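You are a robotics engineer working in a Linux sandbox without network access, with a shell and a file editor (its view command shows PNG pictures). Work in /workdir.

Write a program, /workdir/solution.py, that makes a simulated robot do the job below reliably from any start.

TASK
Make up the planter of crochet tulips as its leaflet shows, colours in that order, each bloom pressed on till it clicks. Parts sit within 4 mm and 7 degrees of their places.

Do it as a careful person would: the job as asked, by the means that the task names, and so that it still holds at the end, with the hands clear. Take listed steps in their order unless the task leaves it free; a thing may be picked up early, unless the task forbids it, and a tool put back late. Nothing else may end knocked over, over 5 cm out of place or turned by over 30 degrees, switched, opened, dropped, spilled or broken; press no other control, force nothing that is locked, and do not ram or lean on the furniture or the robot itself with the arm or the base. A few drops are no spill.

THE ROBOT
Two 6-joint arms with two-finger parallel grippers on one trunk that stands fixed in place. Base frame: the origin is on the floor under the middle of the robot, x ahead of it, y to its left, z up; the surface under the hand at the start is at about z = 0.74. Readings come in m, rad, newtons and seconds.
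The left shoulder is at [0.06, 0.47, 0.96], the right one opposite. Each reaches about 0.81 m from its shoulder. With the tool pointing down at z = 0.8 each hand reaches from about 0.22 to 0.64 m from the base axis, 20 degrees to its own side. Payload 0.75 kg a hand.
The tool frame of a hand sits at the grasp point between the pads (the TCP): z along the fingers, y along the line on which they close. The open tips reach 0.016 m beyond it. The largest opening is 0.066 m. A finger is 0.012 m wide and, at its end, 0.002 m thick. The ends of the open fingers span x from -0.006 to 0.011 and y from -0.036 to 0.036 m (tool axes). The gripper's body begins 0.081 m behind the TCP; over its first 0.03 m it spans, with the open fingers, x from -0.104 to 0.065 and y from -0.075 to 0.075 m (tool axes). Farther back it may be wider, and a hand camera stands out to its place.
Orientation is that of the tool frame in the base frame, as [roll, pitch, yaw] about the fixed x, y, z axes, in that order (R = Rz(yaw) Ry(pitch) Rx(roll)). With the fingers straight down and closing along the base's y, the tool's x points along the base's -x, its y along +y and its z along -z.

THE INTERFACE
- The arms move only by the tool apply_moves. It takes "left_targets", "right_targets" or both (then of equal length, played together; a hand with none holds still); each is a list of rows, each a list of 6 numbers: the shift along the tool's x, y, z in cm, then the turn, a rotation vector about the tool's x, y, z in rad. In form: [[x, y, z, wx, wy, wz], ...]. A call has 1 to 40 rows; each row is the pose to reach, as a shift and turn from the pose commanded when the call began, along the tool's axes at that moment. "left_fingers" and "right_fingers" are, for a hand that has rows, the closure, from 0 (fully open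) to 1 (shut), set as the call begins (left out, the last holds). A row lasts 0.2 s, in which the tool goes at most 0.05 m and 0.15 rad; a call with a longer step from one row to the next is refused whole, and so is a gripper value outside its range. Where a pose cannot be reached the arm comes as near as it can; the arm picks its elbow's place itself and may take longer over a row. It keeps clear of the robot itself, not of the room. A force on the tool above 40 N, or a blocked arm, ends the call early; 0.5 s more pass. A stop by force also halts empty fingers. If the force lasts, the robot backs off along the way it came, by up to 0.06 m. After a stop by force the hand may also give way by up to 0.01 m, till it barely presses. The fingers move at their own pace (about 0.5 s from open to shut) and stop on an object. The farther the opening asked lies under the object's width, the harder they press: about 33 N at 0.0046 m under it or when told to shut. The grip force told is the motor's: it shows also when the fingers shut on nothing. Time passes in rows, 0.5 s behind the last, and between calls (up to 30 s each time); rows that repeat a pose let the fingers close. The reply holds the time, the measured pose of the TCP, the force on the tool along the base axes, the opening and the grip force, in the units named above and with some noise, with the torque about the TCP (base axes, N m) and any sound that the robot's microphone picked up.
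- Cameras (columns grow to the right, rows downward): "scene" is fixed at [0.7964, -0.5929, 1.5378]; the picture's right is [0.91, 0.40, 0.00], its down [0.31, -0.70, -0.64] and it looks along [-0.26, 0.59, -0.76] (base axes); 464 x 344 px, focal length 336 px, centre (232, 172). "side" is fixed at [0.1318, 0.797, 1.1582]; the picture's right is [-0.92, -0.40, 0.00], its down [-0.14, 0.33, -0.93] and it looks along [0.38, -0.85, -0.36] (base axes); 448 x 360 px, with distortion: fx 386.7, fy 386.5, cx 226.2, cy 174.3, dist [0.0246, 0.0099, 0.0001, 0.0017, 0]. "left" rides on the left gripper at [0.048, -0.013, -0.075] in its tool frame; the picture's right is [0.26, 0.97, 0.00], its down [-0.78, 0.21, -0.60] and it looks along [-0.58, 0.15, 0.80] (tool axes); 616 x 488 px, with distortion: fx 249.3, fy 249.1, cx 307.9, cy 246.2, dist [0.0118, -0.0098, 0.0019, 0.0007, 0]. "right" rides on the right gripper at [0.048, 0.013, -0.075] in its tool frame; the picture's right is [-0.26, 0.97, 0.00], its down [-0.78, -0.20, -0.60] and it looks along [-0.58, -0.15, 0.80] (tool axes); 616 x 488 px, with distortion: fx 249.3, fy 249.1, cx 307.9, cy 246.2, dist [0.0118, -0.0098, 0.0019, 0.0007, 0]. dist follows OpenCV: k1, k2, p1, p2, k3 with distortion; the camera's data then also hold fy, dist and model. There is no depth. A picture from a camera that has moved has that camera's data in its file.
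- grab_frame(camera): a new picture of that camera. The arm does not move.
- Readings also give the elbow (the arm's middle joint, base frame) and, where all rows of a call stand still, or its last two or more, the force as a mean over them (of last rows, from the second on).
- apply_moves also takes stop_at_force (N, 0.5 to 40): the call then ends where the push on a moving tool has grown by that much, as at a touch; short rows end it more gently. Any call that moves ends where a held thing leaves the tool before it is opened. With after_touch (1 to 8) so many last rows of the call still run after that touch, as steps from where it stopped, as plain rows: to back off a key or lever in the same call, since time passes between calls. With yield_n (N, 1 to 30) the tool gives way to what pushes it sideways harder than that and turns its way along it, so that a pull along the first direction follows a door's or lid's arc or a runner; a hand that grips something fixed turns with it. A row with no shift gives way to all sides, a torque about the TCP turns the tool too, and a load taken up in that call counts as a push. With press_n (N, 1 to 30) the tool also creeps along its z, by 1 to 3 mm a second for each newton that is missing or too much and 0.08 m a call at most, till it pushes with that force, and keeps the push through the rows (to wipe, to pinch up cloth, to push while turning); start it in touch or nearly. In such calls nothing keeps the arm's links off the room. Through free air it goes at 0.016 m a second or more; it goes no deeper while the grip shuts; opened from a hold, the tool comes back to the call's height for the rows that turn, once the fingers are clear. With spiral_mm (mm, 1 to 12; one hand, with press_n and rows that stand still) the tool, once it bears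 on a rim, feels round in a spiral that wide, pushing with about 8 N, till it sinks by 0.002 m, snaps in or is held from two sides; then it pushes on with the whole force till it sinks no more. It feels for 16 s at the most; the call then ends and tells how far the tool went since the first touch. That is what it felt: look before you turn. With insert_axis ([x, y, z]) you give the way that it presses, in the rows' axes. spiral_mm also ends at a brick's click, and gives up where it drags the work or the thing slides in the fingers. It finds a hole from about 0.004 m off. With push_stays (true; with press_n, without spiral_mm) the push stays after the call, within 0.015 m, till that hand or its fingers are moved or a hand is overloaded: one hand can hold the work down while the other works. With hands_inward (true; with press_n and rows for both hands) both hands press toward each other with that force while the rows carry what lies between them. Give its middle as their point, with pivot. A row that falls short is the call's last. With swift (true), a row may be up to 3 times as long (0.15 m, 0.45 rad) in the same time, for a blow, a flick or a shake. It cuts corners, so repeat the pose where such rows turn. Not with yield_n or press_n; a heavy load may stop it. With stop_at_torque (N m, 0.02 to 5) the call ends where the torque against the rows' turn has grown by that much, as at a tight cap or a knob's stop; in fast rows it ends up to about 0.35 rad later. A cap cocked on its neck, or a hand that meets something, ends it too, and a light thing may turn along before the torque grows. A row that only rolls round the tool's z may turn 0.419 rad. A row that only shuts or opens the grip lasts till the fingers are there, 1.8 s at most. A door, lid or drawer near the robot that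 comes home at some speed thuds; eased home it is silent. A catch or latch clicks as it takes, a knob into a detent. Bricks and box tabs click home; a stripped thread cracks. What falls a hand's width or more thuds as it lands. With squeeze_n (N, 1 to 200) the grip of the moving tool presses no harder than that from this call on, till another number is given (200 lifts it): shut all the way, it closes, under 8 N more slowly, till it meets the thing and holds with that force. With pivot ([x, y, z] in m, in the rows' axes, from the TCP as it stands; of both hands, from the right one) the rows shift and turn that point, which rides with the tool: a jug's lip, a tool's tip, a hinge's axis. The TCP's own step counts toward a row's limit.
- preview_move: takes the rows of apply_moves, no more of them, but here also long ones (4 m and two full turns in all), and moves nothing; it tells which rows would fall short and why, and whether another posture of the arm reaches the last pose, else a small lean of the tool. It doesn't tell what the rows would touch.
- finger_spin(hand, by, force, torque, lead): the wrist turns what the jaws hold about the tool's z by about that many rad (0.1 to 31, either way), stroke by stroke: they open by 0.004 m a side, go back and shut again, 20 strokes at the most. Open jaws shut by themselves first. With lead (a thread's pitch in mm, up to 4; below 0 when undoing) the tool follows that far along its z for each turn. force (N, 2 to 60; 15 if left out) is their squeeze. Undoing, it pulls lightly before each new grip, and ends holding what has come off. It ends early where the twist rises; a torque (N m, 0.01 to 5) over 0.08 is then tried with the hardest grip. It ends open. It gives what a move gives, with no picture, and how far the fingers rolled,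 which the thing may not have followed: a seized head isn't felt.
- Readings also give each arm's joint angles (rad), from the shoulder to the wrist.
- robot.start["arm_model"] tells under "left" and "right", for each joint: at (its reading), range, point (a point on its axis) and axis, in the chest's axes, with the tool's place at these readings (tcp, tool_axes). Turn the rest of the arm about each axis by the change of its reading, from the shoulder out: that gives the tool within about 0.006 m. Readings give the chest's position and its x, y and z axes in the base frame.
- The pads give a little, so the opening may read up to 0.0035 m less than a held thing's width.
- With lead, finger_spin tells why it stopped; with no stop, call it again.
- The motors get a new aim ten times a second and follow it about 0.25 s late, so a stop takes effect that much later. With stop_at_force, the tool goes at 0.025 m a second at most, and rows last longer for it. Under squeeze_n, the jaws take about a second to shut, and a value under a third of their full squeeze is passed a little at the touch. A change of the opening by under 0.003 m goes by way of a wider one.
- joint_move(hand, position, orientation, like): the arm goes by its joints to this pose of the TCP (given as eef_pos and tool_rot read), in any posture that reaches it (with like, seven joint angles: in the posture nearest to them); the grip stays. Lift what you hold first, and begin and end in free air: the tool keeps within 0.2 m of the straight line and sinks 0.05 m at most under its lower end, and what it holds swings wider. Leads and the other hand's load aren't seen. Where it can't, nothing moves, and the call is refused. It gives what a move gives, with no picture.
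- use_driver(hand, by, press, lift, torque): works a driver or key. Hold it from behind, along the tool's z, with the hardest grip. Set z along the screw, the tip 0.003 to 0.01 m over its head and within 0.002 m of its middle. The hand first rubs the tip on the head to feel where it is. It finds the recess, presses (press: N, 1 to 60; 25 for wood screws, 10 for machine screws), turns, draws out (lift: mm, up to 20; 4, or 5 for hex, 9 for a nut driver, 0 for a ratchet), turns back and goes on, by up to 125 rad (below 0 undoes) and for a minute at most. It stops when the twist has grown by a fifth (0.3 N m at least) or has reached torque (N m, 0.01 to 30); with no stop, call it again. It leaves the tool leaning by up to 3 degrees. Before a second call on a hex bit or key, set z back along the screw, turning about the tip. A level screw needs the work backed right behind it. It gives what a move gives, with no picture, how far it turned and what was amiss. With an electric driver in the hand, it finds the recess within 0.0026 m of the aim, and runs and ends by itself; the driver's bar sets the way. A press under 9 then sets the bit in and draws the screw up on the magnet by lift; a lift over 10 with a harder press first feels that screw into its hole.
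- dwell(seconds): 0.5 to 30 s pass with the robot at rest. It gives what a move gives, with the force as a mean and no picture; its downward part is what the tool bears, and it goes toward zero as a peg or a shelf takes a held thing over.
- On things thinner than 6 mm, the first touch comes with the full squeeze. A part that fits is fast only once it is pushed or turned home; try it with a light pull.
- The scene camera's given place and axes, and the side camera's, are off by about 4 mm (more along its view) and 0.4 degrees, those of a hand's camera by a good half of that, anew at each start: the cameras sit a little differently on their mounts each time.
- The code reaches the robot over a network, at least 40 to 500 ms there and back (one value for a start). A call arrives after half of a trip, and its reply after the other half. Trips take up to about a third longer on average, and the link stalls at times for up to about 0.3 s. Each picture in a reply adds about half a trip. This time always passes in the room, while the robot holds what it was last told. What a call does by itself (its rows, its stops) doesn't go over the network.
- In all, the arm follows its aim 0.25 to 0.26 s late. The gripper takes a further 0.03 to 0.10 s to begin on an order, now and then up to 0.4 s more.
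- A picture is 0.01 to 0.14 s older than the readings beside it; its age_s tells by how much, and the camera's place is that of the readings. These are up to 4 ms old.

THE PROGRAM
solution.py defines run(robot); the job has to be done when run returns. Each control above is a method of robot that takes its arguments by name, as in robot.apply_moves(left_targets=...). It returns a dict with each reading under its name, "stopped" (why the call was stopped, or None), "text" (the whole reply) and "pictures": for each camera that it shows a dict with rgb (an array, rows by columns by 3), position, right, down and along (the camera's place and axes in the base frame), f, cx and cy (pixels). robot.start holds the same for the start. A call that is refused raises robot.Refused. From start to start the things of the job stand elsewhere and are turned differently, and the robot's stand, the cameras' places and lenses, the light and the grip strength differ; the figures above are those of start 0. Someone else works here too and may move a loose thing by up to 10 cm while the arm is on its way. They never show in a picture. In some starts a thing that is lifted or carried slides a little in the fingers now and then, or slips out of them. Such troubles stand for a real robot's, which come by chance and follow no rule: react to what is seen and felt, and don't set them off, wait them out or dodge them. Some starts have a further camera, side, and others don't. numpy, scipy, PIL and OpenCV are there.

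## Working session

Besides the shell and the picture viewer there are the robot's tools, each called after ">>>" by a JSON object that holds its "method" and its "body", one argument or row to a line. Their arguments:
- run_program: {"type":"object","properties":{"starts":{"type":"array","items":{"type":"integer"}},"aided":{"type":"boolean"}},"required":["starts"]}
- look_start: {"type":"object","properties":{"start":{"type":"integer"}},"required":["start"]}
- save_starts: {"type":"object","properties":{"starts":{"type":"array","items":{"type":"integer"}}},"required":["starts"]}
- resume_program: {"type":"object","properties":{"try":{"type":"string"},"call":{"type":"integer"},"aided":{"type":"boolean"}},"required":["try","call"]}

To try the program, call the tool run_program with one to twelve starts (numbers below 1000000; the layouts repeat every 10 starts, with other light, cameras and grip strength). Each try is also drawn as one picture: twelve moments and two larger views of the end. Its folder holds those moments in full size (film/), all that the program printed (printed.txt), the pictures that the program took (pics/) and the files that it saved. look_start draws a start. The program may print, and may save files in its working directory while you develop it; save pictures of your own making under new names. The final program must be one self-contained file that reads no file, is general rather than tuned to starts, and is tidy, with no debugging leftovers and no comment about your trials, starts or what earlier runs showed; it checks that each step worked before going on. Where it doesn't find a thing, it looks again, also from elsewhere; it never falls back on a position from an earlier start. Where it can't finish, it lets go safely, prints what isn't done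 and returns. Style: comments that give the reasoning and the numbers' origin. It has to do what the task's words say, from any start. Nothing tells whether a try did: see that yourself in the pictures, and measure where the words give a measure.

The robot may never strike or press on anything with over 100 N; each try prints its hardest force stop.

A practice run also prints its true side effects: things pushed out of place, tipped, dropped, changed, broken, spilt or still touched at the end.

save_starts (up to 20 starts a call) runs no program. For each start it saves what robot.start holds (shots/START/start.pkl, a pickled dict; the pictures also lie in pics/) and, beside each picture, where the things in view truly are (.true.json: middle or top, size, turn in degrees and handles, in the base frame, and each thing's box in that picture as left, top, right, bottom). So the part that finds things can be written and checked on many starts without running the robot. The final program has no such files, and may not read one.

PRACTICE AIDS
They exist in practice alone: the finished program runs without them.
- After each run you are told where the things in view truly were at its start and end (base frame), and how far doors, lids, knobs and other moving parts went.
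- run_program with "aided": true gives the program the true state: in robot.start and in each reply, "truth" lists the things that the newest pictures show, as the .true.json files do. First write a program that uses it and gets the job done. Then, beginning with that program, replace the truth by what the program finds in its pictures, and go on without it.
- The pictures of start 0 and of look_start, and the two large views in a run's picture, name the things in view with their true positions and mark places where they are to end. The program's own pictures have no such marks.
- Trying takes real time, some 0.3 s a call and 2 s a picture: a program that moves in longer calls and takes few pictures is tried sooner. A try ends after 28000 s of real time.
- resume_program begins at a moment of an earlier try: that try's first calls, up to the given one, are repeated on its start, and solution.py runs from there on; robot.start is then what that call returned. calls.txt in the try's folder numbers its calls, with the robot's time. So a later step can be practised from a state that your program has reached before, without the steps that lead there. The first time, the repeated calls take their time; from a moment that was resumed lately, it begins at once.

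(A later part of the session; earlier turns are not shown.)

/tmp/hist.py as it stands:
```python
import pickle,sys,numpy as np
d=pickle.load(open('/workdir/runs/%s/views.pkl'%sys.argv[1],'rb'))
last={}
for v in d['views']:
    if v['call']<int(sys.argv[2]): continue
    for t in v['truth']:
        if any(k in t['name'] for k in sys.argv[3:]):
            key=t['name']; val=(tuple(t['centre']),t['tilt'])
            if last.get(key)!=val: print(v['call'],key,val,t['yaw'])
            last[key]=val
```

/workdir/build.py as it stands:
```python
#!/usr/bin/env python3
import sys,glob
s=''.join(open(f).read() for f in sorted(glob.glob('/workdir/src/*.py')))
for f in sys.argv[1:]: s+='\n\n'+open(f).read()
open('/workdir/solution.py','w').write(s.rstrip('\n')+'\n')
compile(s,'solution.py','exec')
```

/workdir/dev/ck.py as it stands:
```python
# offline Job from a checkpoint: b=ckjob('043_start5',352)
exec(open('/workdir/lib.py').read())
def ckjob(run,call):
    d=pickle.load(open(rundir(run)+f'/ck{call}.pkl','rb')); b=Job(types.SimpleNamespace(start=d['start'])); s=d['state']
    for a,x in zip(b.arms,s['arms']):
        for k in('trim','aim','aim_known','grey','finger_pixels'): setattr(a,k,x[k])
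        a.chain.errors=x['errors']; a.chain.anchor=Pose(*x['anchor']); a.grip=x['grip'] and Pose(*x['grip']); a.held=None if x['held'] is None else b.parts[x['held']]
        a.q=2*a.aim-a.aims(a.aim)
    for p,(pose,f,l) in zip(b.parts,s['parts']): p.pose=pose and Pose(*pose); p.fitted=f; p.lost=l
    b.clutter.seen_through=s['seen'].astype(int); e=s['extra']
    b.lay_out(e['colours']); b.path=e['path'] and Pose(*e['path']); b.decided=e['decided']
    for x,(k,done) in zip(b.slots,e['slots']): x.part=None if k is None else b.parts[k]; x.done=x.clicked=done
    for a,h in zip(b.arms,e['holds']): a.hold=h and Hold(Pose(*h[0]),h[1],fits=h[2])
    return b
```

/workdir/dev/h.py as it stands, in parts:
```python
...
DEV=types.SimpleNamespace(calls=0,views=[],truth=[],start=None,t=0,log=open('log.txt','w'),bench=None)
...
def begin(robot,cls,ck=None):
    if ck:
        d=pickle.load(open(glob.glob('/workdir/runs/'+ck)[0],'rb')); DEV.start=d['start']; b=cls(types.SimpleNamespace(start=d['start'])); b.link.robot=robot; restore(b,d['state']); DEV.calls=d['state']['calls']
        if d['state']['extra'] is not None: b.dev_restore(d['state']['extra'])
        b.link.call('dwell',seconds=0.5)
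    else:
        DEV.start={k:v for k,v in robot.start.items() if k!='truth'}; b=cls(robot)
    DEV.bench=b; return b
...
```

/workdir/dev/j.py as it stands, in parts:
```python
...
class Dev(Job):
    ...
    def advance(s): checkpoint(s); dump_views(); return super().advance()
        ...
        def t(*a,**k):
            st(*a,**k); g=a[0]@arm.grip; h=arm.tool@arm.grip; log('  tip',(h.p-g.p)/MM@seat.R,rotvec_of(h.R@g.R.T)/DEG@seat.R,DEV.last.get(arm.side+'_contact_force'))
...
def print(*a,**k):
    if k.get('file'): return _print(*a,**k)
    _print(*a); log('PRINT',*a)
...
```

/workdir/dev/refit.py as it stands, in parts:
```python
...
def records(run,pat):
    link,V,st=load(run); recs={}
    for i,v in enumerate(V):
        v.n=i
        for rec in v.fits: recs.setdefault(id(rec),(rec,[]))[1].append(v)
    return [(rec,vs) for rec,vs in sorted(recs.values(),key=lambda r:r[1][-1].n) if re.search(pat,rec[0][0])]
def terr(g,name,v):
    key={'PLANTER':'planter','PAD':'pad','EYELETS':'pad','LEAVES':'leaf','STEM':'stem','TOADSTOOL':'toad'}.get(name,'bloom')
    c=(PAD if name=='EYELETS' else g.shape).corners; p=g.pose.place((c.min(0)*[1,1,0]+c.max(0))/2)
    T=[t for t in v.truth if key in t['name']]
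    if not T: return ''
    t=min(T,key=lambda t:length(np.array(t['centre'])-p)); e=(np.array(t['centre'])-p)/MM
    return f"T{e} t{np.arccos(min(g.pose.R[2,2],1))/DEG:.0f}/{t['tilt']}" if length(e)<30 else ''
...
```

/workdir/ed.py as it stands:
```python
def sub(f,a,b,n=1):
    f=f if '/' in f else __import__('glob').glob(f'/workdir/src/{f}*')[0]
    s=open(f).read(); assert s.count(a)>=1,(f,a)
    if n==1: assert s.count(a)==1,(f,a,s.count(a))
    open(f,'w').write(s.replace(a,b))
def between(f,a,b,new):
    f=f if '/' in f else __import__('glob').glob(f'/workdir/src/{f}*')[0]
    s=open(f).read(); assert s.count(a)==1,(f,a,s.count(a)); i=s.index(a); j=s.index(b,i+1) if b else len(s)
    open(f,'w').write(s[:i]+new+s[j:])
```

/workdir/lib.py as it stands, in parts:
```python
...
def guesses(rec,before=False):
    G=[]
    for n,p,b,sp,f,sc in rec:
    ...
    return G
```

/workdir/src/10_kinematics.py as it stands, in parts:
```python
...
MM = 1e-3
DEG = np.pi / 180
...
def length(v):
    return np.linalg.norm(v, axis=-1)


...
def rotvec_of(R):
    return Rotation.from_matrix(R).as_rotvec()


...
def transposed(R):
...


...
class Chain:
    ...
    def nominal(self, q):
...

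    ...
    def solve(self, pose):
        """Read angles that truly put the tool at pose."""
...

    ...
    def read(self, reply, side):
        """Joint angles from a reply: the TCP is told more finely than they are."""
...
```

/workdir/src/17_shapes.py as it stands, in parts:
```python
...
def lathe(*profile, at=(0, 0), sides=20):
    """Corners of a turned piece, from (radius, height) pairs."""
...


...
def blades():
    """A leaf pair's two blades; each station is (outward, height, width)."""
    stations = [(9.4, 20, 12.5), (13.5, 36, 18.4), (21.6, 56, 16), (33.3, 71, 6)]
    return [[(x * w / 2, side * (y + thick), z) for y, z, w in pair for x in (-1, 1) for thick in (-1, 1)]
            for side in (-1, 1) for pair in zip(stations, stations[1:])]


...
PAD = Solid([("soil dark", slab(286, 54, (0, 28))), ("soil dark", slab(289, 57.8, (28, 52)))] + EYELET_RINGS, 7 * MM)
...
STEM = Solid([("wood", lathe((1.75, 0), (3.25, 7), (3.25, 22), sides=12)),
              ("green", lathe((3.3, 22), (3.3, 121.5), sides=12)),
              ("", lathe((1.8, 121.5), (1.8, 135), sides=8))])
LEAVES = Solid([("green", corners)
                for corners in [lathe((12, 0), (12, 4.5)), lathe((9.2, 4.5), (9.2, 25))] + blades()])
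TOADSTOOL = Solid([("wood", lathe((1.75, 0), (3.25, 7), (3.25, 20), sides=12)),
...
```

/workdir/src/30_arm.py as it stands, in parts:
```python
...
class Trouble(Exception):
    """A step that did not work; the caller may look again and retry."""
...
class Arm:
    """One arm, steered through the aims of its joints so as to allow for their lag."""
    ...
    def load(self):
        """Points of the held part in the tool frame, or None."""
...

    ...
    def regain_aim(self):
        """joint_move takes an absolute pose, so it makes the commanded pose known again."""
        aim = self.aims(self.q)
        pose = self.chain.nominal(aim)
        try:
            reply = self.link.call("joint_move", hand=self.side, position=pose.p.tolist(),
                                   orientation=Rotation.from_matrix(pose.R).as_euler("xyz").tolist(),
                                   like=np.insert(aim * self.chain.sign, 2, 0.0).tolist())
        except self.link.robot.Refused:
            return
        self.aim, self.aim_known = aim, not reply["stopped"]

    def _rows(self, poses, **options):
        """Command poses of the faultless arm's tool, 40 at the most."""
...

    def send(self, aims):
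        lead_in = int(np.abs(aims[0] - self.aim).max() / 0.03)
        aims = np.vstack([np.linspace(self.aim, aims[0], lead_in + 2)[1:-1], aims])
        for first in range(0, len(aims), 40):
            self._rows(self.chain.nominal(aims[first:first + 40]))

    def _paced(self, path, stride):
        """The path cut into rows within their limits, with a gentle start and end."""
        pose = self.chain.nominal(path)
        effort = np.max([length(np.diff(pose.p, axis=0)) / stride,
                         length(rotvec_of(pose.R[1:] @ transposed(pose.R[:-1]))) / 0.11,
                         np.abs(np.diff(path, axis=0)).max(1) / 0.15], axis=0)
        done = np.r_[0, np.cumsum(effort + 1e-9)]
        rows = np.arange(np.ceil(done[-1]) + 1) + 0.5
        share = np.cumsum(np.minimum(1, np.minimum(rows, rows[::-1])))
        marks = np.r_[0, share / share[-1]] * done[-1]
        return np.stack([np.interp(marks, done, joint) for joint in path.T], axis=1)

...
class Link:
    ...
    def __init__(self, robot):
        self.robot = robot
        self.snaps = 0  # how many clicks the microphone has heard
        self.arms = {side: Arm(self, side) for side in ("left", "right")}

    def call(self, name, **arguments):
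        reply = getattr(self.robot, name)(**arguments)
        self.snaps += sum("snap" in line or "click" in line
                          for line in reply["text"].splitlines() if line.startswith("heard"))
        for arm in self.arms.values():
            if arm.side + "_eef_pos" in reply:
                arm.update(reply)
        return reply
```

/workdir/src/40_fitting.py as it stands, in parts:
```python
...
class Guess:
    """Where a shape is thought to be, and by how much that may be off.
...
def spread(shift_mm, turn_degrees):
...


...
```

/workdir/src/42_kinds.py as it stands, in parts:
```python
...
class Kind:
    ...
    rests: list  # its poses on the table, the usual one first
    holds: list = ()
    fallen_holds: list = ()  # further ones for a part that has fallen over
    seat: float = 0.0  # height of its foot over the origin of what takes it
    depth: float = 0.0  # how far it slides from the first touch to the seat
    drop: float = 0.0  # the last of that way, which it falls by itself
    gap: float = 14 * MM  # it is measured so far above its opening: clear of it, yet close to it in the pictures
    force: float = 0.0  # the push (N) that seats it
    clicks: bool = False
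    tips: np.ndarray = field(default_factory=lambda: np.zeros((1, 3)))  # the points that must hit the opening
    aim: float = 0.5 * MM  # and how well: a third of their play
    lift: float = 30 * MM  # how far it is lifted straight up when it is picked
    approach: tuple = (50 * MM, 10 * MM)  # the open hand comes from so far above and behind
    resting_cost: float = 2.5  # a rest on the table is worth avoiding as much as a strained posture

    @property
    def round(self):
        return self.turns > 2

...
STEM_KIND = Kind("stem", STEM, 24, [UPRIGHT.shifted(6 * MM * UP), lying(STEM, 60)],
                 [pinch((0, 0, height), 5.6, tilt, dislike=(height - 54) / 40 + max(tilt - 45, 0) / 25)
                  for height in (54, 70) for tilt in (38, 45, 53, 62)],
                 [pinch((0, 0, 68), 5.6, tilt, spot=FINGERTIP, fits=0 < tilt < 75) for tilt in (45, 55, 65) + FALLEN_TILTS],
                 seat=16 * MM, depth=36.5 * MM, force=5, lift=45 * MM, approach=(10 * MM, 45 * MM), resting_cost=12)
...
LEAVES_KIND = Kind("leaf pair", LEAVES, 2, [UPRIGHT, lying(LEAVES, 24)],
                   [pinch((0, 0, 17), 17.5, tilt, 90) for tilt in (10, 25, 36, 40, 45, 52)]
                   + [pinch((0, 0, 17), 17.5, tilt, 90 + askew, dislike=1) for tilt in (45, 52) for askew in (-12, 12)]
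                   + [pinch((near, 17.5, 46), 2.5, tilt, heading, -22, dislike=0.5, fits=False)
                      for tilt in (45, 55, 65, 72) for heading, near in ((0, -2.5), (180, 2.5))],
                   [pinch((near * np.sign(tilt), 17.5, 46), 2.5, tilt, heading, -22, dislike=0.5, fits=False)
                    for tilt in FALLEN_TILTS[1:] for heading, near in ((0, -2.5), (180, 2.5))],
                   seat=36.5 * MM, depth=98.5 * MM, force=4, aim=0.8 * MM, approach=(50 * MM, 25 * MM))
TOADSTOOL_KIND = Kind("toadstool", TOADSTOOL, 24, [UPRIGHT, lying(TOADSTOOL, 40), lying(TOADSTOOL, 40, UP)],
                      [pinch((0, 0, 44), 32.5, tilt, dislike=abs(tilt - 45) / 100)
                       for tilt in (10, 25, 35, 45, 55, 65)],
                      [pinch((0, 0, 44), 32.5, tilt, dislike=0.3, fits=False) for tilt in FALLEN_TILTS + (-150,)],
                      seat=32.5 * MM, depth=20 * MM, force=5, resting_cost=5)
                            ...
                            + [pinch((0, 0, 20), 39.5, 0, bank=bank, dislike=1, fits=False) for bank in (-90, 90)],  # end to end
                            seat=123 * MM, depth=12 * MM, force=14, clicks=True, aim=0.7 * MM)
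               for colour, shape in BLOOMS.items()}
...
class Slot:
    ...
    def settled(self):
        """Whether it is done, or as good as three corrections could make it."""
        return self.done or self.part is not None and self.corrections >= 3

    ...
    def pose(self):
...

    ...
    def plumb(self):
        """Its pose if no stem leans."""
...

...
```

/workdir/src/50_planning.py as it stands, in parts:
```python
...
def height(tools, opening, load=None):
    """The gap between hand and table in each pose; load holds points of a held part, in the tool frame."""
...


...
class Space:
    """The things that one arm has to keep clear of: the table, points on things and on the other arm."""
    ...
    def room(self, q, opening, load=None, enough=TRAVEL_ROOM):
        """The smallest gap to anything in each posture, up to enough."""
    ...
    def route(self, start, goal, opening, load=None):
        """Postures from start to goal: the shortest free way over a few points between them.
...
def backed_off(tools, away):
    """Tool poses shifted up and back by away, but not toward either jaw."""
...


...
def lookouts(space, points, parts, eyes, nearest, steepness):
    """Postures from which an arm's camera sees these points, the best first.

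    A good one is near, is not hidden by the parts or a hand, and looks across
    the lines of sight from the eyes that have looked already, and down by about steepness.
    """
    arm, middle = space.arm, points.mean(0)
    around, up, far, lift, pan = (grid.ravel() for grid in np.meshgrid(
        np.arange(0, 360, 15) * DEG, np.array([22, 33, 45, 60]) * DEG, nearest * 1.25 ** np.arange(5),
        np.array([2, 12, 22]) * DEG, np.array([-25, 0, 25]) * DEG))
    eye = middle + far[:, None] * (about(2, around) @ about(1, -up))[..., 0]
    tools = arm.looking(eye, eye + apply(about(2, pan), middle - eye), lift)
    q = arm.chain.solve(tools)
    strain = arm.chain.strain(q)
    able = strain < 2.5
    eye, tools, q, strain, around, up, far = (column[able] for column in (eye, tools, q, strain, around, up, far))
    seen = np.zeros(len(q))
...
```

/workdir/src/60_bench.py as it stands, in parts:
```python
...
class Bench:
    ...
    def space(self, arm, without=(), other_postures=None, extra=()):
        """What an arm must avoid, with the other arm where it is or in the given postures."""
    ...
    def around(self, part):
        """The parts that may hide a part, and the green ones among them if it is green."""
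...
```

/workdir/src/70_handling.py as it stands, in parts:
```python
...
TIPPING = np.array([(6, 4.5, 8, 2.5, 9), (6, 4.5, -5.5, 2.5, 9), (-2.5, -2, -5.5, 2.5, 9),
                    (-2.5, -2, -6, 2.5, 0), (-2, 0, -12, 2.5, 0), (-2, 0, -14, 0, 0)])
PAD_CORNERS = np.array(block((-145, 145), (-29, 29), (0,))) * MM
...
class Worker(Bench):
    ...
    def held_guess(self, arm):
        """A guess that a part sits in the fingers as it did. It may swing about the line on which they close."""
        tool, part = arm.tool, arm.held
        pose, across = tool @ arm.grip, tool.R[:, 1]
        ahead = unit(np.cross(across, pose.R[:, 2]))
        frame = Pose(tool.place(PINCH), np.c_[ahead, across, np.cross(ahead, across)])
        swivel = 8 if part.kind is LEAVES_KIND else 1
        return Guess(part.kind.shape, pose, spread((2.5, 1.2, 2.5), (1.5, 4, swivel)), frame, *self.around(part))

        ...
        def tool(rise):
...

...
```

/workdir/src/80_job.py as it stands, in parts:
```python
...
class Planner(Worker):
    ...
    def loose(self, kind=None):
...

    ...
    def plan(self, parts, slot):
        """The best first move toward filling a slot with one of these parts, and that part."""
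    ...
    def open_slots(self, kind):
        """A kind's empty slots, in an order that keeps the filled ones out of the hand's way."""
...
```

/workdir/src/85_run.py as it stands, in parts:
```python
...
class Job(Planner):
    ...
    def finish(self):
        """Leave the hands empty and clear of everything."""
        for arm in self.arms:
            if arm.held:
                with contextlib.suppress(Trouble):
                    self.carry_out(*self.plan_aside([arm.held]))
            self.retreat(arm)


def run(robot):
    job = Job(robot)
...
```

View /workdir/v/m.png

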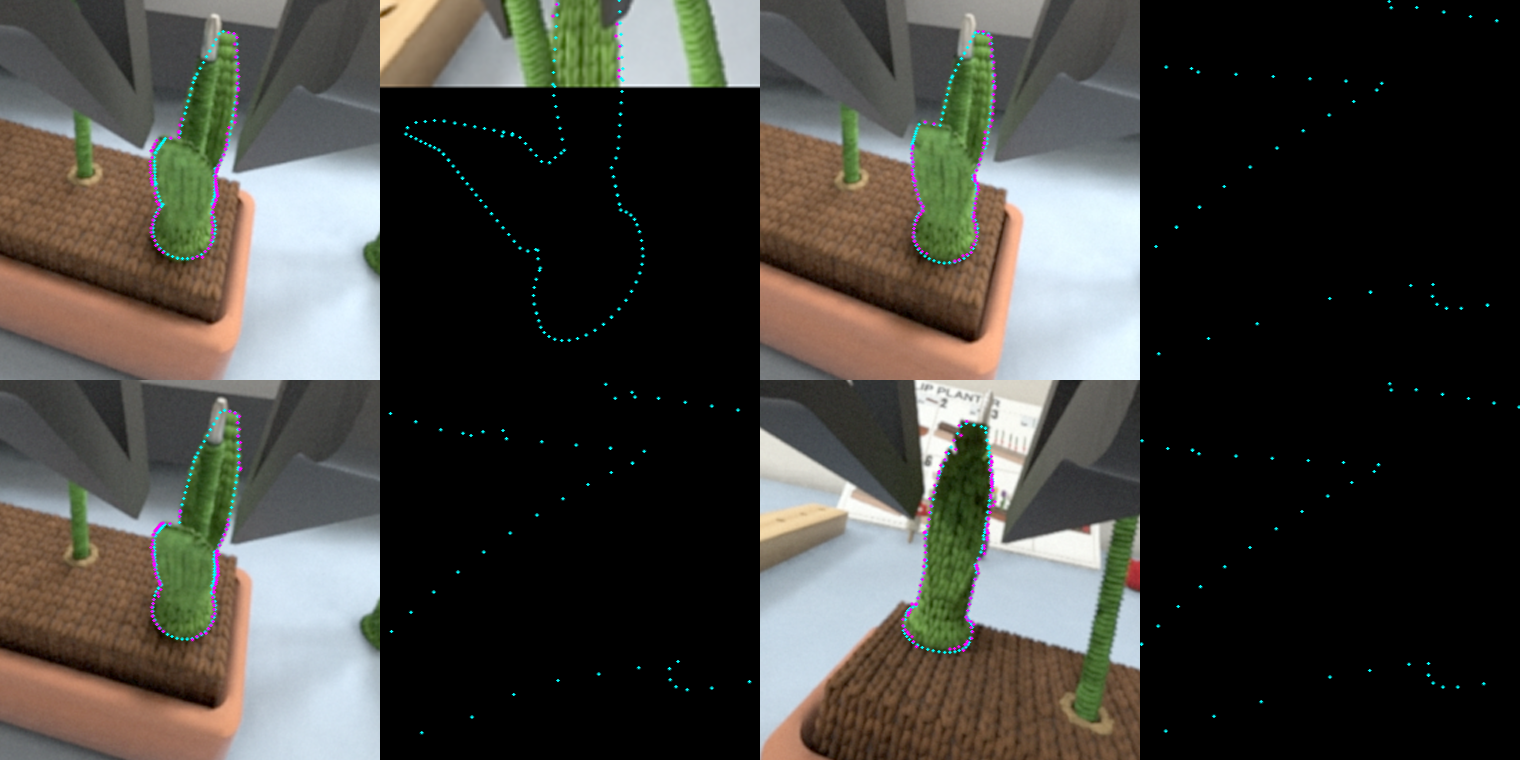

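```bash
cd /workdir && awk '/MOVE red bloom/,/MOVE yellow/' runs/044_start8/log.txt | sed -E 's/ +/ /g' | cut -c1-260 | head -32; echo; grep -h -B3 -A1 "snap" runs/044_start[28]/log.txt | grep lower | cut -c1-200; python3 - <<'E'
import pickle
for r in ('044_start8','044_start7','044_start3'):
    d=pickle.load(open(f'/workdir/runs/{r}/views.pkl','rb'))
    for v in d['views'][::-1]:
        T=[t for t in v['truth'] if 'pad' in t['name'] or 'planter' in t['name']]
        if len(T)==2: print(r,[(t['centre'],t['yaw']) for t in T]); break
E
```

```text
[693 1320s] MOVE red bloom right 0.3 from [ 67.6 -17.3] slot 11 [33.6 9.5] h49 t35 at [ 0. 0. 24.]
[697 1333s] fit [169] red a0.87 s148 d[0.6 1.4 0. ] r[-0. -0. 2.2] q0.9
[706 1347s] fit [170] red a0.77 s83 d[0.6 0.9 0.3] r[-0.2 -1. -0. ] q1.8
[711 1359s] fit [171, 172] red a0.70 s137 d[-1. -1.2 1. ] r[-2.3 1.4 0. ] q0.6 STEM a0.85 s86 d[0. 0.2 0. ] r[-0.8 0.1 -0. ] q1.4
[715 1364s] fit [173, 174] red a0.64 s123 d[-0.2 -0.7 0.3] r[-3.2 2.2 0.1] q0.7 STEM a0.80 s68 d[-0.3 -0.3 0. ] r[-1. 0.6 0. ] q1.7
[720 1375s] entry [-0.6 -0.3 7.8]
[735 1393s] lower 7.8/2 6.0/3 2.8/3 2.2/4 1.4/5 0.6/5 0.4/7 0.4/9 0.3/11 0.1/11 0.1/12 0.2/12 0.2/15 0.1/16 0.2/16
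[737 1393s] fit [175, 176] red a0.70 s136 d[-0.4 -0.6 0.2] r[-2.3 1.5 0. ] q0.7
[737 1393s] pushed [ 0.4 -1.4 0.9] F None
[741 1398s] fit [177, 178] red a0.85 s252 d[ 0.2 1.1 -0.2] r[-1.2 -0.1 -0. ] q0.4
[741 1398s] CHECK 11 red bloom True False [1. 0.6 0.8] [-0.8 0.5 -0. ] truth [0.337, 0.096, 0.897] d[-1. -1.2 -0.1] yaw64.0 tilt0 z[0.877, 0.917]
[742 1404s] CHECKPOINT 742 
[742 1404s] MOVE adjust red bloom
[746 1418s] fit [179] red a0.86 s146 d[ 0.9 -0.2 0.1] r[-0.3 0.3 -0. ] q1.5
[749 1424s] ! apply_moves ['heard: snap']
[750 1424s] fit [180] red a0.74 s82 d[ 1.2 -0.1 1.6] r[ 0.3 -0.8 0. ] q1.8
[751 1426s] entry [0.1 0.3 4.2]
[759 1436s] lower 4.2/-2 4.1/-0 3.9/-0 2.7/1 2.4/-0 2.2/5 2.1/5 2.1/11
[761 1436s] fit [181, 182] red a0.74 s82 d[0.5 0.4 0.2] r[ 0.9 -1.1 0. ] q1.8
[761 1436s] pushed [0.7 1.5 2.5] F None
[765 1440s] fit [183, 184] red a0.89 s147 d[-0.7 0.9 0.2] r[-0.9 -0.8 -0.1] q1.6
[765 1440s] CHECK 11 red bloom True False [0.1 0.4 2.8] [-0.5 -0.2 -0. ] truth [0.334, 0.096, 0.897] d[-2.8 -0.9 -2.1] yaw63.0 tilt0 z[0.877, 0.917]
[765 1440s] CHECKPOINT 765 
[765 1440s] MOVE adjust red bloom
[768 1444s] fit [185] red a0.86 s146 d[-0.9 0.7 -0.7] r[-0.7 -0.7 -0.1] q1.5
[772 1450s] fit [186] red a0.70 s78 d[0.8 0. 0.4] r[ 0.6 -0.5 0. ] q1.8
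[773 1452s] entry [0.8 1. 4.5]
[781 1462s] lower 4.5/-0 4.3/3 3.2/3 2.4/6 2.3/8 2.2/14 2.3/13 2.2/16
[783 1462s] fit [187, 188] red a0.74 s79 d[0.4 0.4 0.1] r[ 1. -0.9 0. ] q1.8
[783 1462s] pushed [ 0. -0.6 2.6] F None
[787 1467s] fit [189, 190] red a0.88 s153 d[ 0.8 1.3 -0.2] r[-1.2 0.2 -0.1] q1.5
[787 1467s] CHECK 11 red bloom True False [1.6 0.8 2.4] [-0.8 0.8 -0. ] truth [0.336, 0.097, 0.897] d[-2.7 -0.4 -1.7] yaw64.0 tilt1 z[0.877, 0.918]

[624 1400s]   lower 10.1/3 5.4/3 2.4/3 1.9/4 0.6/5
[661 1488s]   lower 8.8/3 5.7/3 2.8/4 1.3/4
[692 1554s]   lower 9.3/3 5.8/3 2.1/3 1.5/4 0.7/5
[724 1630s]   lower 9.1/3 4.0/2 2.2/2 0.9/4
[754 1693s]   lower 9.1/2 4.3/2 2.8/3 1.2/4
[831 1540s]   lower 8.0/3 4.8/4 2.2/3 1.5/4 0.8/6
[861 1602s]   lower 8.7/3 6.2/3 3.5/2 2.2/4 1.1/6
[889 1658s]   lower 8.9/2 6.3/3 3.4/3 1.1/4 0.3/5
[918 1722s]   lower 8.4/3 4.7/2 2.5/2 0.8/5 -0.0/6
044_start8 [([0.305, -0.026, 0.763], 80.0), ([0.306, -0.028, 0.774], -100.0)]
044_start7 [([0.328, -0.026, 0.763], -105.0), ([0.329, -0.027, 0.774], 75.0)]
044_start3 [([0.613, 0.125, 0.763], -92.0), ([0.614, 0.126, 0.774], 89.0)]
```

```bash
cd /workdir && python3 /tmp/hist.py 044_start3 60 toad | head; python3 /tmp/hist.py 043_start5 60 toad | head;  awk '/MOVE stem left 0.4 from .47.9/,/toadstool has left/' runs/044_start3/log.txt | sed -E 's/ +/ /g' | cut -c1-200 | head -12; sed -n '148,153p' runs/044_start3/calls.txt | cut -c1-200; grep -h -E "left its place|thud|slipped|not where" runs/04[34]*/log.txt | head -20; awk '/MOVE stem left 0.4 from .56.2/,/something keeps/' runs/044_start7/log.txt | sed -E 's/ +/ /g' | cut -c1-200 | head
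```

```text
61 crochet toadstool ((0.517, 0.222, 0.769), 0) -120.0
152 crochet toadstool ((0.459, 0.271, 0.752), 70) -130.0
61 crochet toadstool ((0.438, 0.11, 0.769), 0) 42.0
356 crochet toadstool ((0.361, 0.108, 0.752), 70) 86.0
[148 317s] MOVE stem left 0.4 from [47.9 34.4] slot 4 [59.8 10.4] h-2 t45 at [ 0. 0. 70.]
[151 325s] ! apply_moves ['heard: thud']
[152 325s] fit [47] STEM a0.92 s149 d[0.7 0.8 0.3] r[-1.3 0.4 -0.6] q3.7
[159 337s] fit [48] STEM a0.77 s123 d[-3.1 -1.5 1.8] r[-1.1 1.2 -0.1] q2.9
[162 348s] PRINT The toadstool has left its place.
148 317.4 s apply_moves
149 320.0 s apply_moves
150 321.1 s apply_moves
151 325.2 s apply_moves
152 325.3 s grab_frame
153 327.8 s apply_moves
[179 487s] PRINT Trouble: the pad slipped out of the fingers.
[355 638s]   ! apply_moves ['heard: thud']
[151 325s]   ! apply_moves ['heard: thud']
[162 348s] PRINT The toadstool has left its place.
[237 509s] MOVE stem left 0.4 from [56.2 19.6] slot 3 [33.9 -0.4] h-120 t38 at [ 0. 0. 70.]
[241 519s] fit [66] STEM a0.93 s126 d[-0.2 3. 0.2] r[0.8 1.4 0. ] q3.3
[248 532s] settle miss [-2. 1.8 -2.5] F [1.3, -2.7, 1.8]
[250 536s] PRINT Trouble: something keeps the hand from the stem.
```

```bash
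cd /workdir && export OMP_NUM_THREADS=1 OPENBLAS_NUM_THREADS=1 && cat > /tmp/t.py <<'E'
exec(open('/workdir/dev/ck.py').read())
for run,call in (('044_start3',148),('043_start5',352)):
    b=ckjob(run,call)
    toad=next(p for p in b.parts if p.kind is TOADSTOOL_KIND); print('toad',toad.pose.p)
    def follow(self,path,*a,**k):
        T=self.chain.tool(path); sp=Space(self,toad.skin)
        print(self.side,len(path),'from',T.p[0],'to',T.p[-1],'min room to toad',sp.room(path,self.opening,enough=0.2).min(),'min height',height(T,self.opening).min()); self.q=path[-1]
    Arm.follow=follow; Arm.fingers=lambda s,o,*a: setattr(s,'opening',o)
    def look(s): raise Hopeless
    Arm.look=look
    try: b.advance()
    except Hopeless: pass
E
python3 /tmp/t.py; grep -A6 "CHECKPOINT 352" runs/043_start5/log.txt | cut -c1-170; cat runs/044_start3/printed.txt | tail -8
```

```text
toad [0.51 0.22 0.74]
left 45 from [0.58 0.06 0.88] to [0.45 0.33 0.86] min room to toad 0.041386860251426696 min height 0.10413220396392475
toad [0.44 0.11 0.74]
left 2 from [0.52 0.05 0.89] to [0.52 0.05 0.9 ] min room to toad 0.08203258538246155 min height 0.1316699555789097
left 45 from [0.52 0.06 0.9 ] to [0.32 0.21 0.83] min room to toad 0.03354332113265991 min height 0.07456813944139973
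[352 627s] CHECKPOINT 352 
[352 627s] MOVE leaf pair left 2.4 from [30.6 20.5] slot 6 [57.2  9. ] h-18 t40 at [ 0.  0. 17.]
[355 638s]   ! apply_moves ['heard: thud']
[356 638s]   fit [88] LEAVES a0.93 s209 d[1.2 0.3 2.1] r[-0.   0.   0.1] q0.5
[362 647s]   fit [89] LEAVES a0.71 s90 d[-0.2 -0.1 -0.3] r[ 0.7 -0.2 -0.4] q0.4
[366 661s]   fit [90, 91] LEAVES a0.81 s122 d[ 0.9  0.  -0.6] r[ 0.4 -1.1 -7.5] q0.5 STEM a0.94 s213 d[ 0.4 -0.   0.1] r[ 0.1 -0.2 -0. ] q0.7
[368 665s]   entry [ 0.2 -1.5 86.1]
The leaflet shows, from the left: red, yellow, purple, white, pink
The toadstool has left its place.
Trouble: the right arm has no place to watch from.
Trouble: the right arm has no place to watch from.
Trouble: the right arm has no place to watch from.
Trouble: the right arm has no place to watch from.
Giving up: too much went wrong
```

```bash
cd /workdir && cat > dev/e_toad.py <<'E'
def run(robot):
    job=begin(robot,Dev,'044_start3/ck148.pkl'); arm=job.arms[0]
    toad=next(p for p in job.parts if p.kind is TOADSTOOL_KIND)
    slot=job.open_slots(STEM_KIND)[0]; m,part=job.plan(job.loose(STEM_KIND),slot)
    q=arm.chain.solve(backed_off(m.source@m.hold.tool,STEM_KIND.approach))
    path=job.space(arm).route(arm.q,q,arm.opening)
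    for k in range(0,len(path),4):
        arm.follow(path[k:k+4],stride=0.008)
        job.link.call('grab_frame',camera='scene')
        T=[t for t in DEV.truth if 'toad' in t['name']]
        print(k,arm.tool.p*100,'room %.0f'%(Space(arm,toad.skin).room(arm.q[None],arm.opening,enough=.2)[0]/MM),[(t['centre'],t['tilt']) for t in T])
E
./build.py dev/h.py dev/j.py dev/e_toad.py
```

```text
(no output)
```

>>> {"method": "resume_program", "body": {
  "try": "044_start3",
  "call": 148,
  "aided": true
}}

```text
start 3: the program ran to its end; ended at 348 s after 23 calls; force stops 0; side effects: none; picture: runs/045_start3/film.png
truly, at the start (base frame, m): clay planter middle [0.614, 0.125, 0.763], turned -92.0 degrees; soil pad middle [0.444, 0.073, 0.766], turned 88.0 degrees; tulip stem middle [0.442, 0.348, 0.814], turned -96.0 degrees; leaf pair middle [0.43, 0.582, 0.776], turned -70.0 degrees; tulip stem middle [0.481, 0.343, 0.814], turned -96.0 degrees; leaf pair middle [0.449, 0.494, 0.776], turned -157.0 degrees; tulip stem middle [0.527, 0.337, 0.814], turned -96.0 degrees; leaf pair middle [0.782, 0.479, 0.776], turned 158.0 degrees; tulip stem middle [0.565, 0.334, 0.814], turned -96.0 degrees; leaf pair middle [0.713, 0.41, 0.776], turned 2.0 degrees; tulip stem middle [0.608, 0.327, 0.814], turned -96.0 degrees; leaf pair middle [0.555, 0.427, 0.776], turned -130.0 degrees; crochet toadstool middle [0.517, 0.222, 0.769], turned -120.0 degrees; tulip bloom middle [0.282, 0.041, 0.76], turned 172.0 degrees; tulip bloom middle [0.726, -0.18, 0.76], turned 17.0 degrees; tulip bloom middle [0.49, -0.265, 0.76], turned 145.0 degrees
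truly, at the end (base frame, m): clay planter middle [0.613, 0.125, 0.763], turned -92.0 degrees; soil pad middle [0.614, 0.126, 0.774], turned 89.0 degrees; tulip stem middle [0.621, 0.05, 0.843], turned -152.0 degrees; leaf pair middle [0.43, 0.582, 0.776], turned -70.0 degrees; tulip stem middle [0.482, 0.344, 0.814], turned -96.0 degrees; leaf pair middle [0.449, 0.494, 0.776], turned -157.0 degrees; tulip stem middle [0.527, 0.337, 0.814], turned -96.0 degrees; leaf pair middle [0.782, 0.479, 0.776], turned 158.0 degrees; tulip stem middle [0.565, 0.334, 0.814], turned -96.0 degrees; leaf pair middle [0.713, 0.41, 0.776], turned 2.0 degrees; tulip stem middle [0.609, 0.329, 0.814], turned -96.0 degrees; leaf pair middle [0.555, 0.427, 0.776], turned -130.0 degrees; crochet toadstool middle [0.459, 0.271, 0.752], turned -130.0 degrees; tulip bloom middle [0.282, 0.041, 0.76], turned 172.0 degrees; tulip bloom middle [0.726, -0.18, 0.76], turned 17.0 degrees; tulip bloom middle [0.49, -0.265, 0.76], turned 145.0 degrees
0 [57.   8.5 86.9] room 66 [([0.517, 0.222, 0.769], 0)]
4 [56.2 11.  86.6] room 68 [([0.517, 0.222, 0.769], 0)]
8 [55.  13.5 86.2] room 63 [([0.517, 0.222, 0.769], 0)]
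12 [53.8 16.1 85.8] room 49 [([0.517, 0.222, 0.769], 0)]
16 [52.7 18.7 85.9] room 38 [([0.517, 0.222, 0.769], 0)]
20 [51.3 21.3 85.9] room 32 [([0.459, 0.271, 0.752], 70)]
24 [50.1 23.9 85.7] room 30 [([0.459, 0.271, 0.752], 70)]
28 [48.6 26.3 85.9] room 38 [([0.459, 0.271, 0.752], 70)]
32 [47.  29.2 86.1] room 66 [([0.459, 0.271, 0.752], 70)]
36 [45.5 31.6 86.3] room 90 [([0.459, 0.271, 0.752], 70)]
40 [44.6 32.7 86.3] room 103 [([0.459, 0.271, 0.752], 70)]
```

```bash
cd /workdir && export OMP_NUM_THREADS=1 OPENBLAS_NUM_THREADS=1 && cat > /tmp/t.py <<'E'
exec(open('/workdir/dev/refit.py').read().split("if __name__")[0])
for run in sys.argv[1:]:
  for rec,vs in records(run,'red|yellow|purple|TOAD|STEM|LEAV'):
    if rec[0][3][4]<3.5*DEG or rec[0][3][1]!=1.2*MM: continue
    b,a=guesses(rec,True)[0],guesses(rec)[0]
    tl=lambda g:np.arccos(min(g.pose.R[2,2],1))/DEG
    print(rec[0][0],len(vs),'before %.1f'%tl(b),terr(a,rec[0][0],vs[-1]).split('t')[-1],end=' | ')
  print()
E
python3 /tmp/t.py 044_start8 044_start2 | tr '|' '\n' | awk '{k=$1; if(k!=p) printf "\n%s:",k; p=k; printf " [%s %s>%s]",$2,$4,$5}'
```

```text
yellow: [1 0.2>3/0] [1 0.2>0/4]
STEM: [1 2.9>3/2] [2 1.1>2/2] [2 0.9>2/3] [1 2.6>3/3] [2 0.8>2/2] [2 1.3>1/2] [1 4.0>3/2] [2 0.7>1/1] [2 1.3>1/1] [1 2.9>3/3] [2 1.1>2/1] [2 0.8>0/1] [1 0.2>2/0] [2 1.0>3/2] [2 1.0>1/2]
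LEAVES: [1 0.3>2/1] [2 0.1>1/0] [2 1.3>0/0] [1 0.6>5/1] [2 1.3>0/4] [1 0.8>1/1] [2 1.3>1/2] [1 0.9>1/1] [2 1.8>1/2] [1 0.3>1/0] [2 1.2>1/1] [2 1.4>1/0] [1 0.1>1/0] [2 1.0>1/1] [2 0.8>0/1] [1 0.2>10/0] [2 0.7>12/11] [1 0.8>2/1] [2 0.4>1/1] [1 0.2>0/1] [2 1.0>1/1] [2 0.8>2/1] [1 0.3>1/1] [2 1.6>2/2] [2 0.4>0/0]
red: [1 0.3>1/0] [2 1.4>2/0] [2 0.7>5/1] [2 0.8>4/5] [1 0.4>1/0] [2 1.1>1/2] [1 1.0>1/0] [2 1.6>1/1] [1 1.0>1/1] [2 1.5>2/1]
yellow: [1 0.4>2/0] [2 0.5>6/2]
purple: [1 0.2>1/0] [2 0.3>1/0]
TOADSTOOL: [1 0.8>1/1] [1 73.0>73/71] [1 71.2>74/70] [2 0.8>4/4] [2 0.1>2/0]
: [ >]
red: [1 0.6>2/1] [1 0.3>1/2]
STEM: [1 0.2>1/2] [2 0.2>1/1] [2 0.2>1/0] [1 2.4>3/2] [2 0.5>3/3] [2 0.4>0/0] [1 1.8>3/0] [2 0.4>2/3] [2 0.2>3/1] [1 2.8>3/3] [2 0.7>2/2] [2 0.3>2/1] [1 0.4>3/1] [2 0.4>2/2] [2 0.8>1/0]
LEAVES: [1 0.3>0/1] [2 0.2>0/1] [2 0.9>1/1] [1 0.1>2/0] [2 0.8>0/1] [2 0.6>1/1] [1 0.5>1/1] [2 1.1>0/1] [1 0.1>1/1] [2 0.3>1/0] [2 0.1>1/0] [1 0.3>1/1] [1 0.1>0/0] [1 0.6>0/1] [2 0.8>2/3] [2 1.7>5/6] [1 0.4>1/1] [1 0.2>0/1] [1 0.5>1/0] [2 1.7>3/3] [2 1.3>1/1]
red: [1 0.3>1/0] [2 0.2>4/1]
yellow: [1 0.2>1/0] [2 0.2>1/1] [2 3.2>3/3]
purple: [1 0.2>2/0] [2 0.6>1/2]
TOADSTOOL: [1 0.3>3/0] [2 0.0>1/3] [2 1.1>0/1]
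: [ >]
```

```bash
cd /workdir && cat ed.py
python3 - <<'E'
from ed import *
sub('30','''        try:
            reply = self.link.call("joint_move", hand=self.side, position=pose.p.tolist(),
                                   orientation=Rotation.from_matrix(pose.R).as_euler("xyz").tolist(),
                                   like=np.insert(aim * self.chain.sign, 2, 0.0).tolist())
        except self.link.robot.Refused:
            return
        self.aim, self.aim_known = aim, not reply["stopped"]
''','''        with contextlib.suppress(Trouble):
            reply = self.link.call("joint_move", hand=self.side, position=pose.p.tolist(),
                                   orientation=Rotation.from_matrix(pose.R).as_euler("xyz").tolist(),
                                   like=np.insert(aim * self.chain.sign, 2, 0.0).tolist())
            self.aim, self.aim_known = aim, not reply["stopped"]
''')
between('30','    def send(self, aims):','        done = np.r_[0, np.cumsum','''    def _steps(self, path):
        """How far the tool shifts and turns from each posture to the next."""
        pose = self.chain.nominal(path)
        return length(np.diff(pose.p, axis=0)), length(rotvec_of(pose.R[1:] @ transposed(pose.R[:-1])))

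    def send(self, aims):
        """Command these aims, with rows put between where a step is near the limits of 0.05 m and 0.15 rad."""
        aims = np.vstack([self.aim, aims])
        shifts, turns = self._steps(aims)
        cuts = np.maximum(shifts / 0.045, turns / 0.135)
        cuts[0] = max(cuts[0], np.abs(aims[1] - aims[0]).max() / 0.03)  # a gentle start
        aims = np.vstack([np.linspace(a, b, int(cut) + 2)[1:] for a, b, cut in zip(aims, aims[1:], cuts)])
        for first in range(0, len(aims), 40):
            self._rows(self.chain.nominal(aims[first:first + 40]))

    def _paced(self, path, stride):
        """The path cut into even rows, with a gentle start and end."""
        shifts, turns = self._steps(path)
        effort = np.max([shifts / stride, turns / 0.11, np.abs(np.diff(path, axis=0)).max(1) / 0.15], axis=0)
''')
between('30','        self.snaps = 0  # how many','        for arm in self.arms.values():\n            if arm.side + "_eef_pos"','''        self.pressing = None  # the slot that a click would come from
        self.arms = {side: Arm(self, side) for side in ("left", "right")}

    def call(self, name, **arguments):
        try:
            reply = getattr(self.robot, name)(**arguments)
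        except self.robot.Refused as refusal:
            raise Trouble(f"{name} was refused: {refusal}") from None
        sounds = [line for line in reply["text"].splitlines() if line.startswith("heard")]
        if self.pressing and any("snap" in sound or "click" in sound for sound in sounds):
            self.pressing.clicked = True
''')
sub('17','''    stations = [(9.4, 20, 12.5), (13.5, 36, 18.4), (21.6, 56, 16), (33.3, 71, 6)]''','''    stations = [(9.4, 21.3, 12.5), (13.5, 37.3, 18.4), (21.6, 57.3, 16), (33.3, 72.3, 6)]''')
sub('17','''[lathe((12, 0), (12, 4.5)), lathe((9.2, 4.5), (9.2, 25))]''','''[lathe((10.5, 0), (12, 1.3), (12, 5.8)), lathe((9.2, 5.8), (9.2, 26.3))]''')
sub('42','''    clicks: bool = False
''','''    clicks: bool = False
    sway: tuple = (1.5, 4, 1)  # degrees by which it may turn in the fingers: most about the line on which they close
''')
sub('42','''force=4, aim=0.8 * MM, approach=(50 * MM, 25 * MM))''','''force=4, sway=(1.5, 4, 8), aim=0.8 * MM, approach=(50 * MM, 25 * MM))''')
sub('42','''force=14, clicks=True, aim=0.7 * MM)''','''force=14, clicks=True, aim=0.7 * MM,
                            sway=(0.7, 1, 1))  # its outline is too round to tell more''')
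sub('42','''as good as three corrections could make it."""
        return self.done or self.part is not None and self.corrections >= 3''','''as good as five corrections could make it."""
        return self.done or self.part is not None and self.corrections >= 5''')
sub('50','nearest * 1.25 ** np.arange(5),','nearest * np.array([1, 1.25, 1.55, 1.95, 2.45, 3.4]),')
sub('70','''        """A guess that a part sits in the fingers as it did. It may swing about the line on which they close."""''','''        """A guess that a part sits in the fingers as it did."""''')
sub('70','''        swivel = 8 if part.kind is LEAVES_KIND else 1
        return Guess(part.kind.shape, pose, spread((2.5, 1.2, 2.5), (1.5, 4, swivel)), frame, *self.around(part))''','''        return Guess(part.kind.shape, pose, spread((2.5, 1.2, 2.5), part.kind.sway), frame, *self.around(part))''')
sub('70','''(-2.5, -2, -6, 2.5, 0), (-2, 0, -12, 2.5, 0), (-2, 0, -14, 0, 0)])''','''(-2.5, -2, -6, 2.5, 0), (-2, 0, -12, 2.5, 0), (-2, 0, -14, 0, 0), (0, 0, -17, 0, 0)])''')
E
grep -n "snaps" src/*.py dev/*.py | cut -c1-140; sed -n 1,200p dev/dry.py | head -90
```

```text
def sub(f,a,b,n=1):
    f=f if '/' in f else __import__('glob').glob(f'/workdir/src/{f}*')[0]
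    s=open(f).read(); assert s.count(a)>=1,(f,a)
    if n==1: assert s.count(a)==1,(f,a,s.count(a))
    open(f,'w').write(s.replace(a,b))
def between(f,a,b,new):
    f=f if '/' in f else __import__('glob').glob(f'/workdir/src/{f}*')[0]
    s=open(f).read(); assert s.count(a)==1,(f,a,s.count(a)); i=s.index(a); j=s.index(b,i+1) if b else len(s)
    open(f,'w').write(s[:i]+new+s[j:])
src/70_handling.py:210:        kind, snaps = slot.kind, self.link.snaps
src/70_handling.py:213:                      lambda: kind.clicks and self.link.snaps > snaps)
src/70_handling.py:214:            slot.clicked |= self.link.snaps > snaps
src/70_handling.py:215:            if kind.clicks and self.link.snaps > snaps:
dev/dry.py:10:def _lower(self,point,bottom,*a): setq(self,self.tool.shifted(bottom-self.tool.place(point))); self.link.snaps+=1
# kinematic dry run of the whole job on stored worlds:  dry.py N [N...]   (V=1 verbose)
exec(open('/workdir/lib.py').read())
VB=int(os.environ.get('V',0))
def setq(self,pose): self.q=self.chain.solve(pose)
def _follow(self,path,*a,**k): self.q=np.array(path[-1])
Arm.follow=_follow
Arm.settle=lambda self,*a,**k:0
Arm.come_down_to=lambda self,pose,*a:setq(self,pose)
Arm.slide=lambda self,shift,*a:setq(self,self.tool.shifted(shift))
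def _lower(self,point,bottom,*a): setq(self,self.tool.shifted(bottom-self.tool.place(point))); self.link.snaps+=1
Arm.lower=_lower
def _fingers(self,o,*a): self.opening=min(o,FULL_OPENING) if o>0 else self.link.width
Arm.fingers=_fingers
Arm.regain_aim=lambda self:setattr(self,'aim_known',True)
def fit(gs,views,reach=0):
    for g in gs: g.agreement=1; g.shown=1; g.covariance=np.eye(6)*1e-10
fit_widely=fit
class Dry(Job):
    def look(self,arm): return types.SimpleNamespace(pose=arm.chain.camera(arm.q))
    def grasp(self,part,move): self.link.width=move.hold.width; super().grasp(part,move)
    def watch(self,arm,points,eyes,*a,**k):
        v=super().watch(arm,points,eyes,*a,**k); m=points.mean(0); d=v.pose.p-m
        if eyes: e=eyes[0]-m; self.out.append('(%d,%d)'%(length(d)*100,abs(wrap(np.arctan2(d[1],d[0])-np.arctan2(e[1],e[0])))/DEG))
        return v
    def carry_out(self,m,part,slot=None):
        if m.arm:
            t=m.target@m.hold.tool
            self.out.append('%s%s:%s%.1f'%(part.kind.name[:2],'' if m.last else '>[%d,%d]'%tuple(m.target.p[:2]*100),m.arm.side[0].upper(),m.cost)+('h%dt%d'%(np.arctan2(t.R[1,2],t.R[0,2])/DEG,np.arccos(-t.R[2,2])/DEG) if VB else ''))
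        super().carry_out(m,part,slot)
    def drop_in(self,arm,slot,seat):
        if slot.kind is PAD_KIND: self.out.append('NOTIP')
        return super().drop_in(arm,slot,seat)
    def drag(self,m,path):
        self.out.append('DRAG:%s%.1f@%d[%d,%d,%d]'%(m.arm.side[0].upper(),m.cost,m.hold.tool.place(PINCH)[0]*1e3,*(path.p[-1,:2]*100),yaw_of(path[-1])/DEG)); super().drag(m,path)
def make(n):
    link,parts,C=world(n); b=Dry(link.robot); b.link=link; b.arms=list(link.arms.values()); b.clutter=C; b.out=[]
    for a in b.arms: a.aim_known=True
    for p in parts:
        q=next(x for x in b.parts if x.kind is p.kind and x.lost); q.pose=p.pose; q.lost=False
    C.forget(b.placed()); b.lay_out(list(BLOOMS)); return b
def dry(b,tag):
    t0=time.time(); b.choose_site(); b.out.append('site %s %.0fs'%('stay' if not b.path else '[%d,%d,%d]'%(*(b.path.p[-1,:2]*100),yaw_of(b.path[-1])/DEG),time.time()-t0))
    try:
        for k in range(60):
            if not b.advance(): b.out.append('DONE'); break
    except Trouble as t: b.out.append('!!! '+str(t))
    print(tag,' '.join(b.out),'%.0fs'%(time.time()-t0),flush=True)
if __name__=='__main__':
    for n in map(int,sys.argv[1:]): dry(make(n),n)
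```

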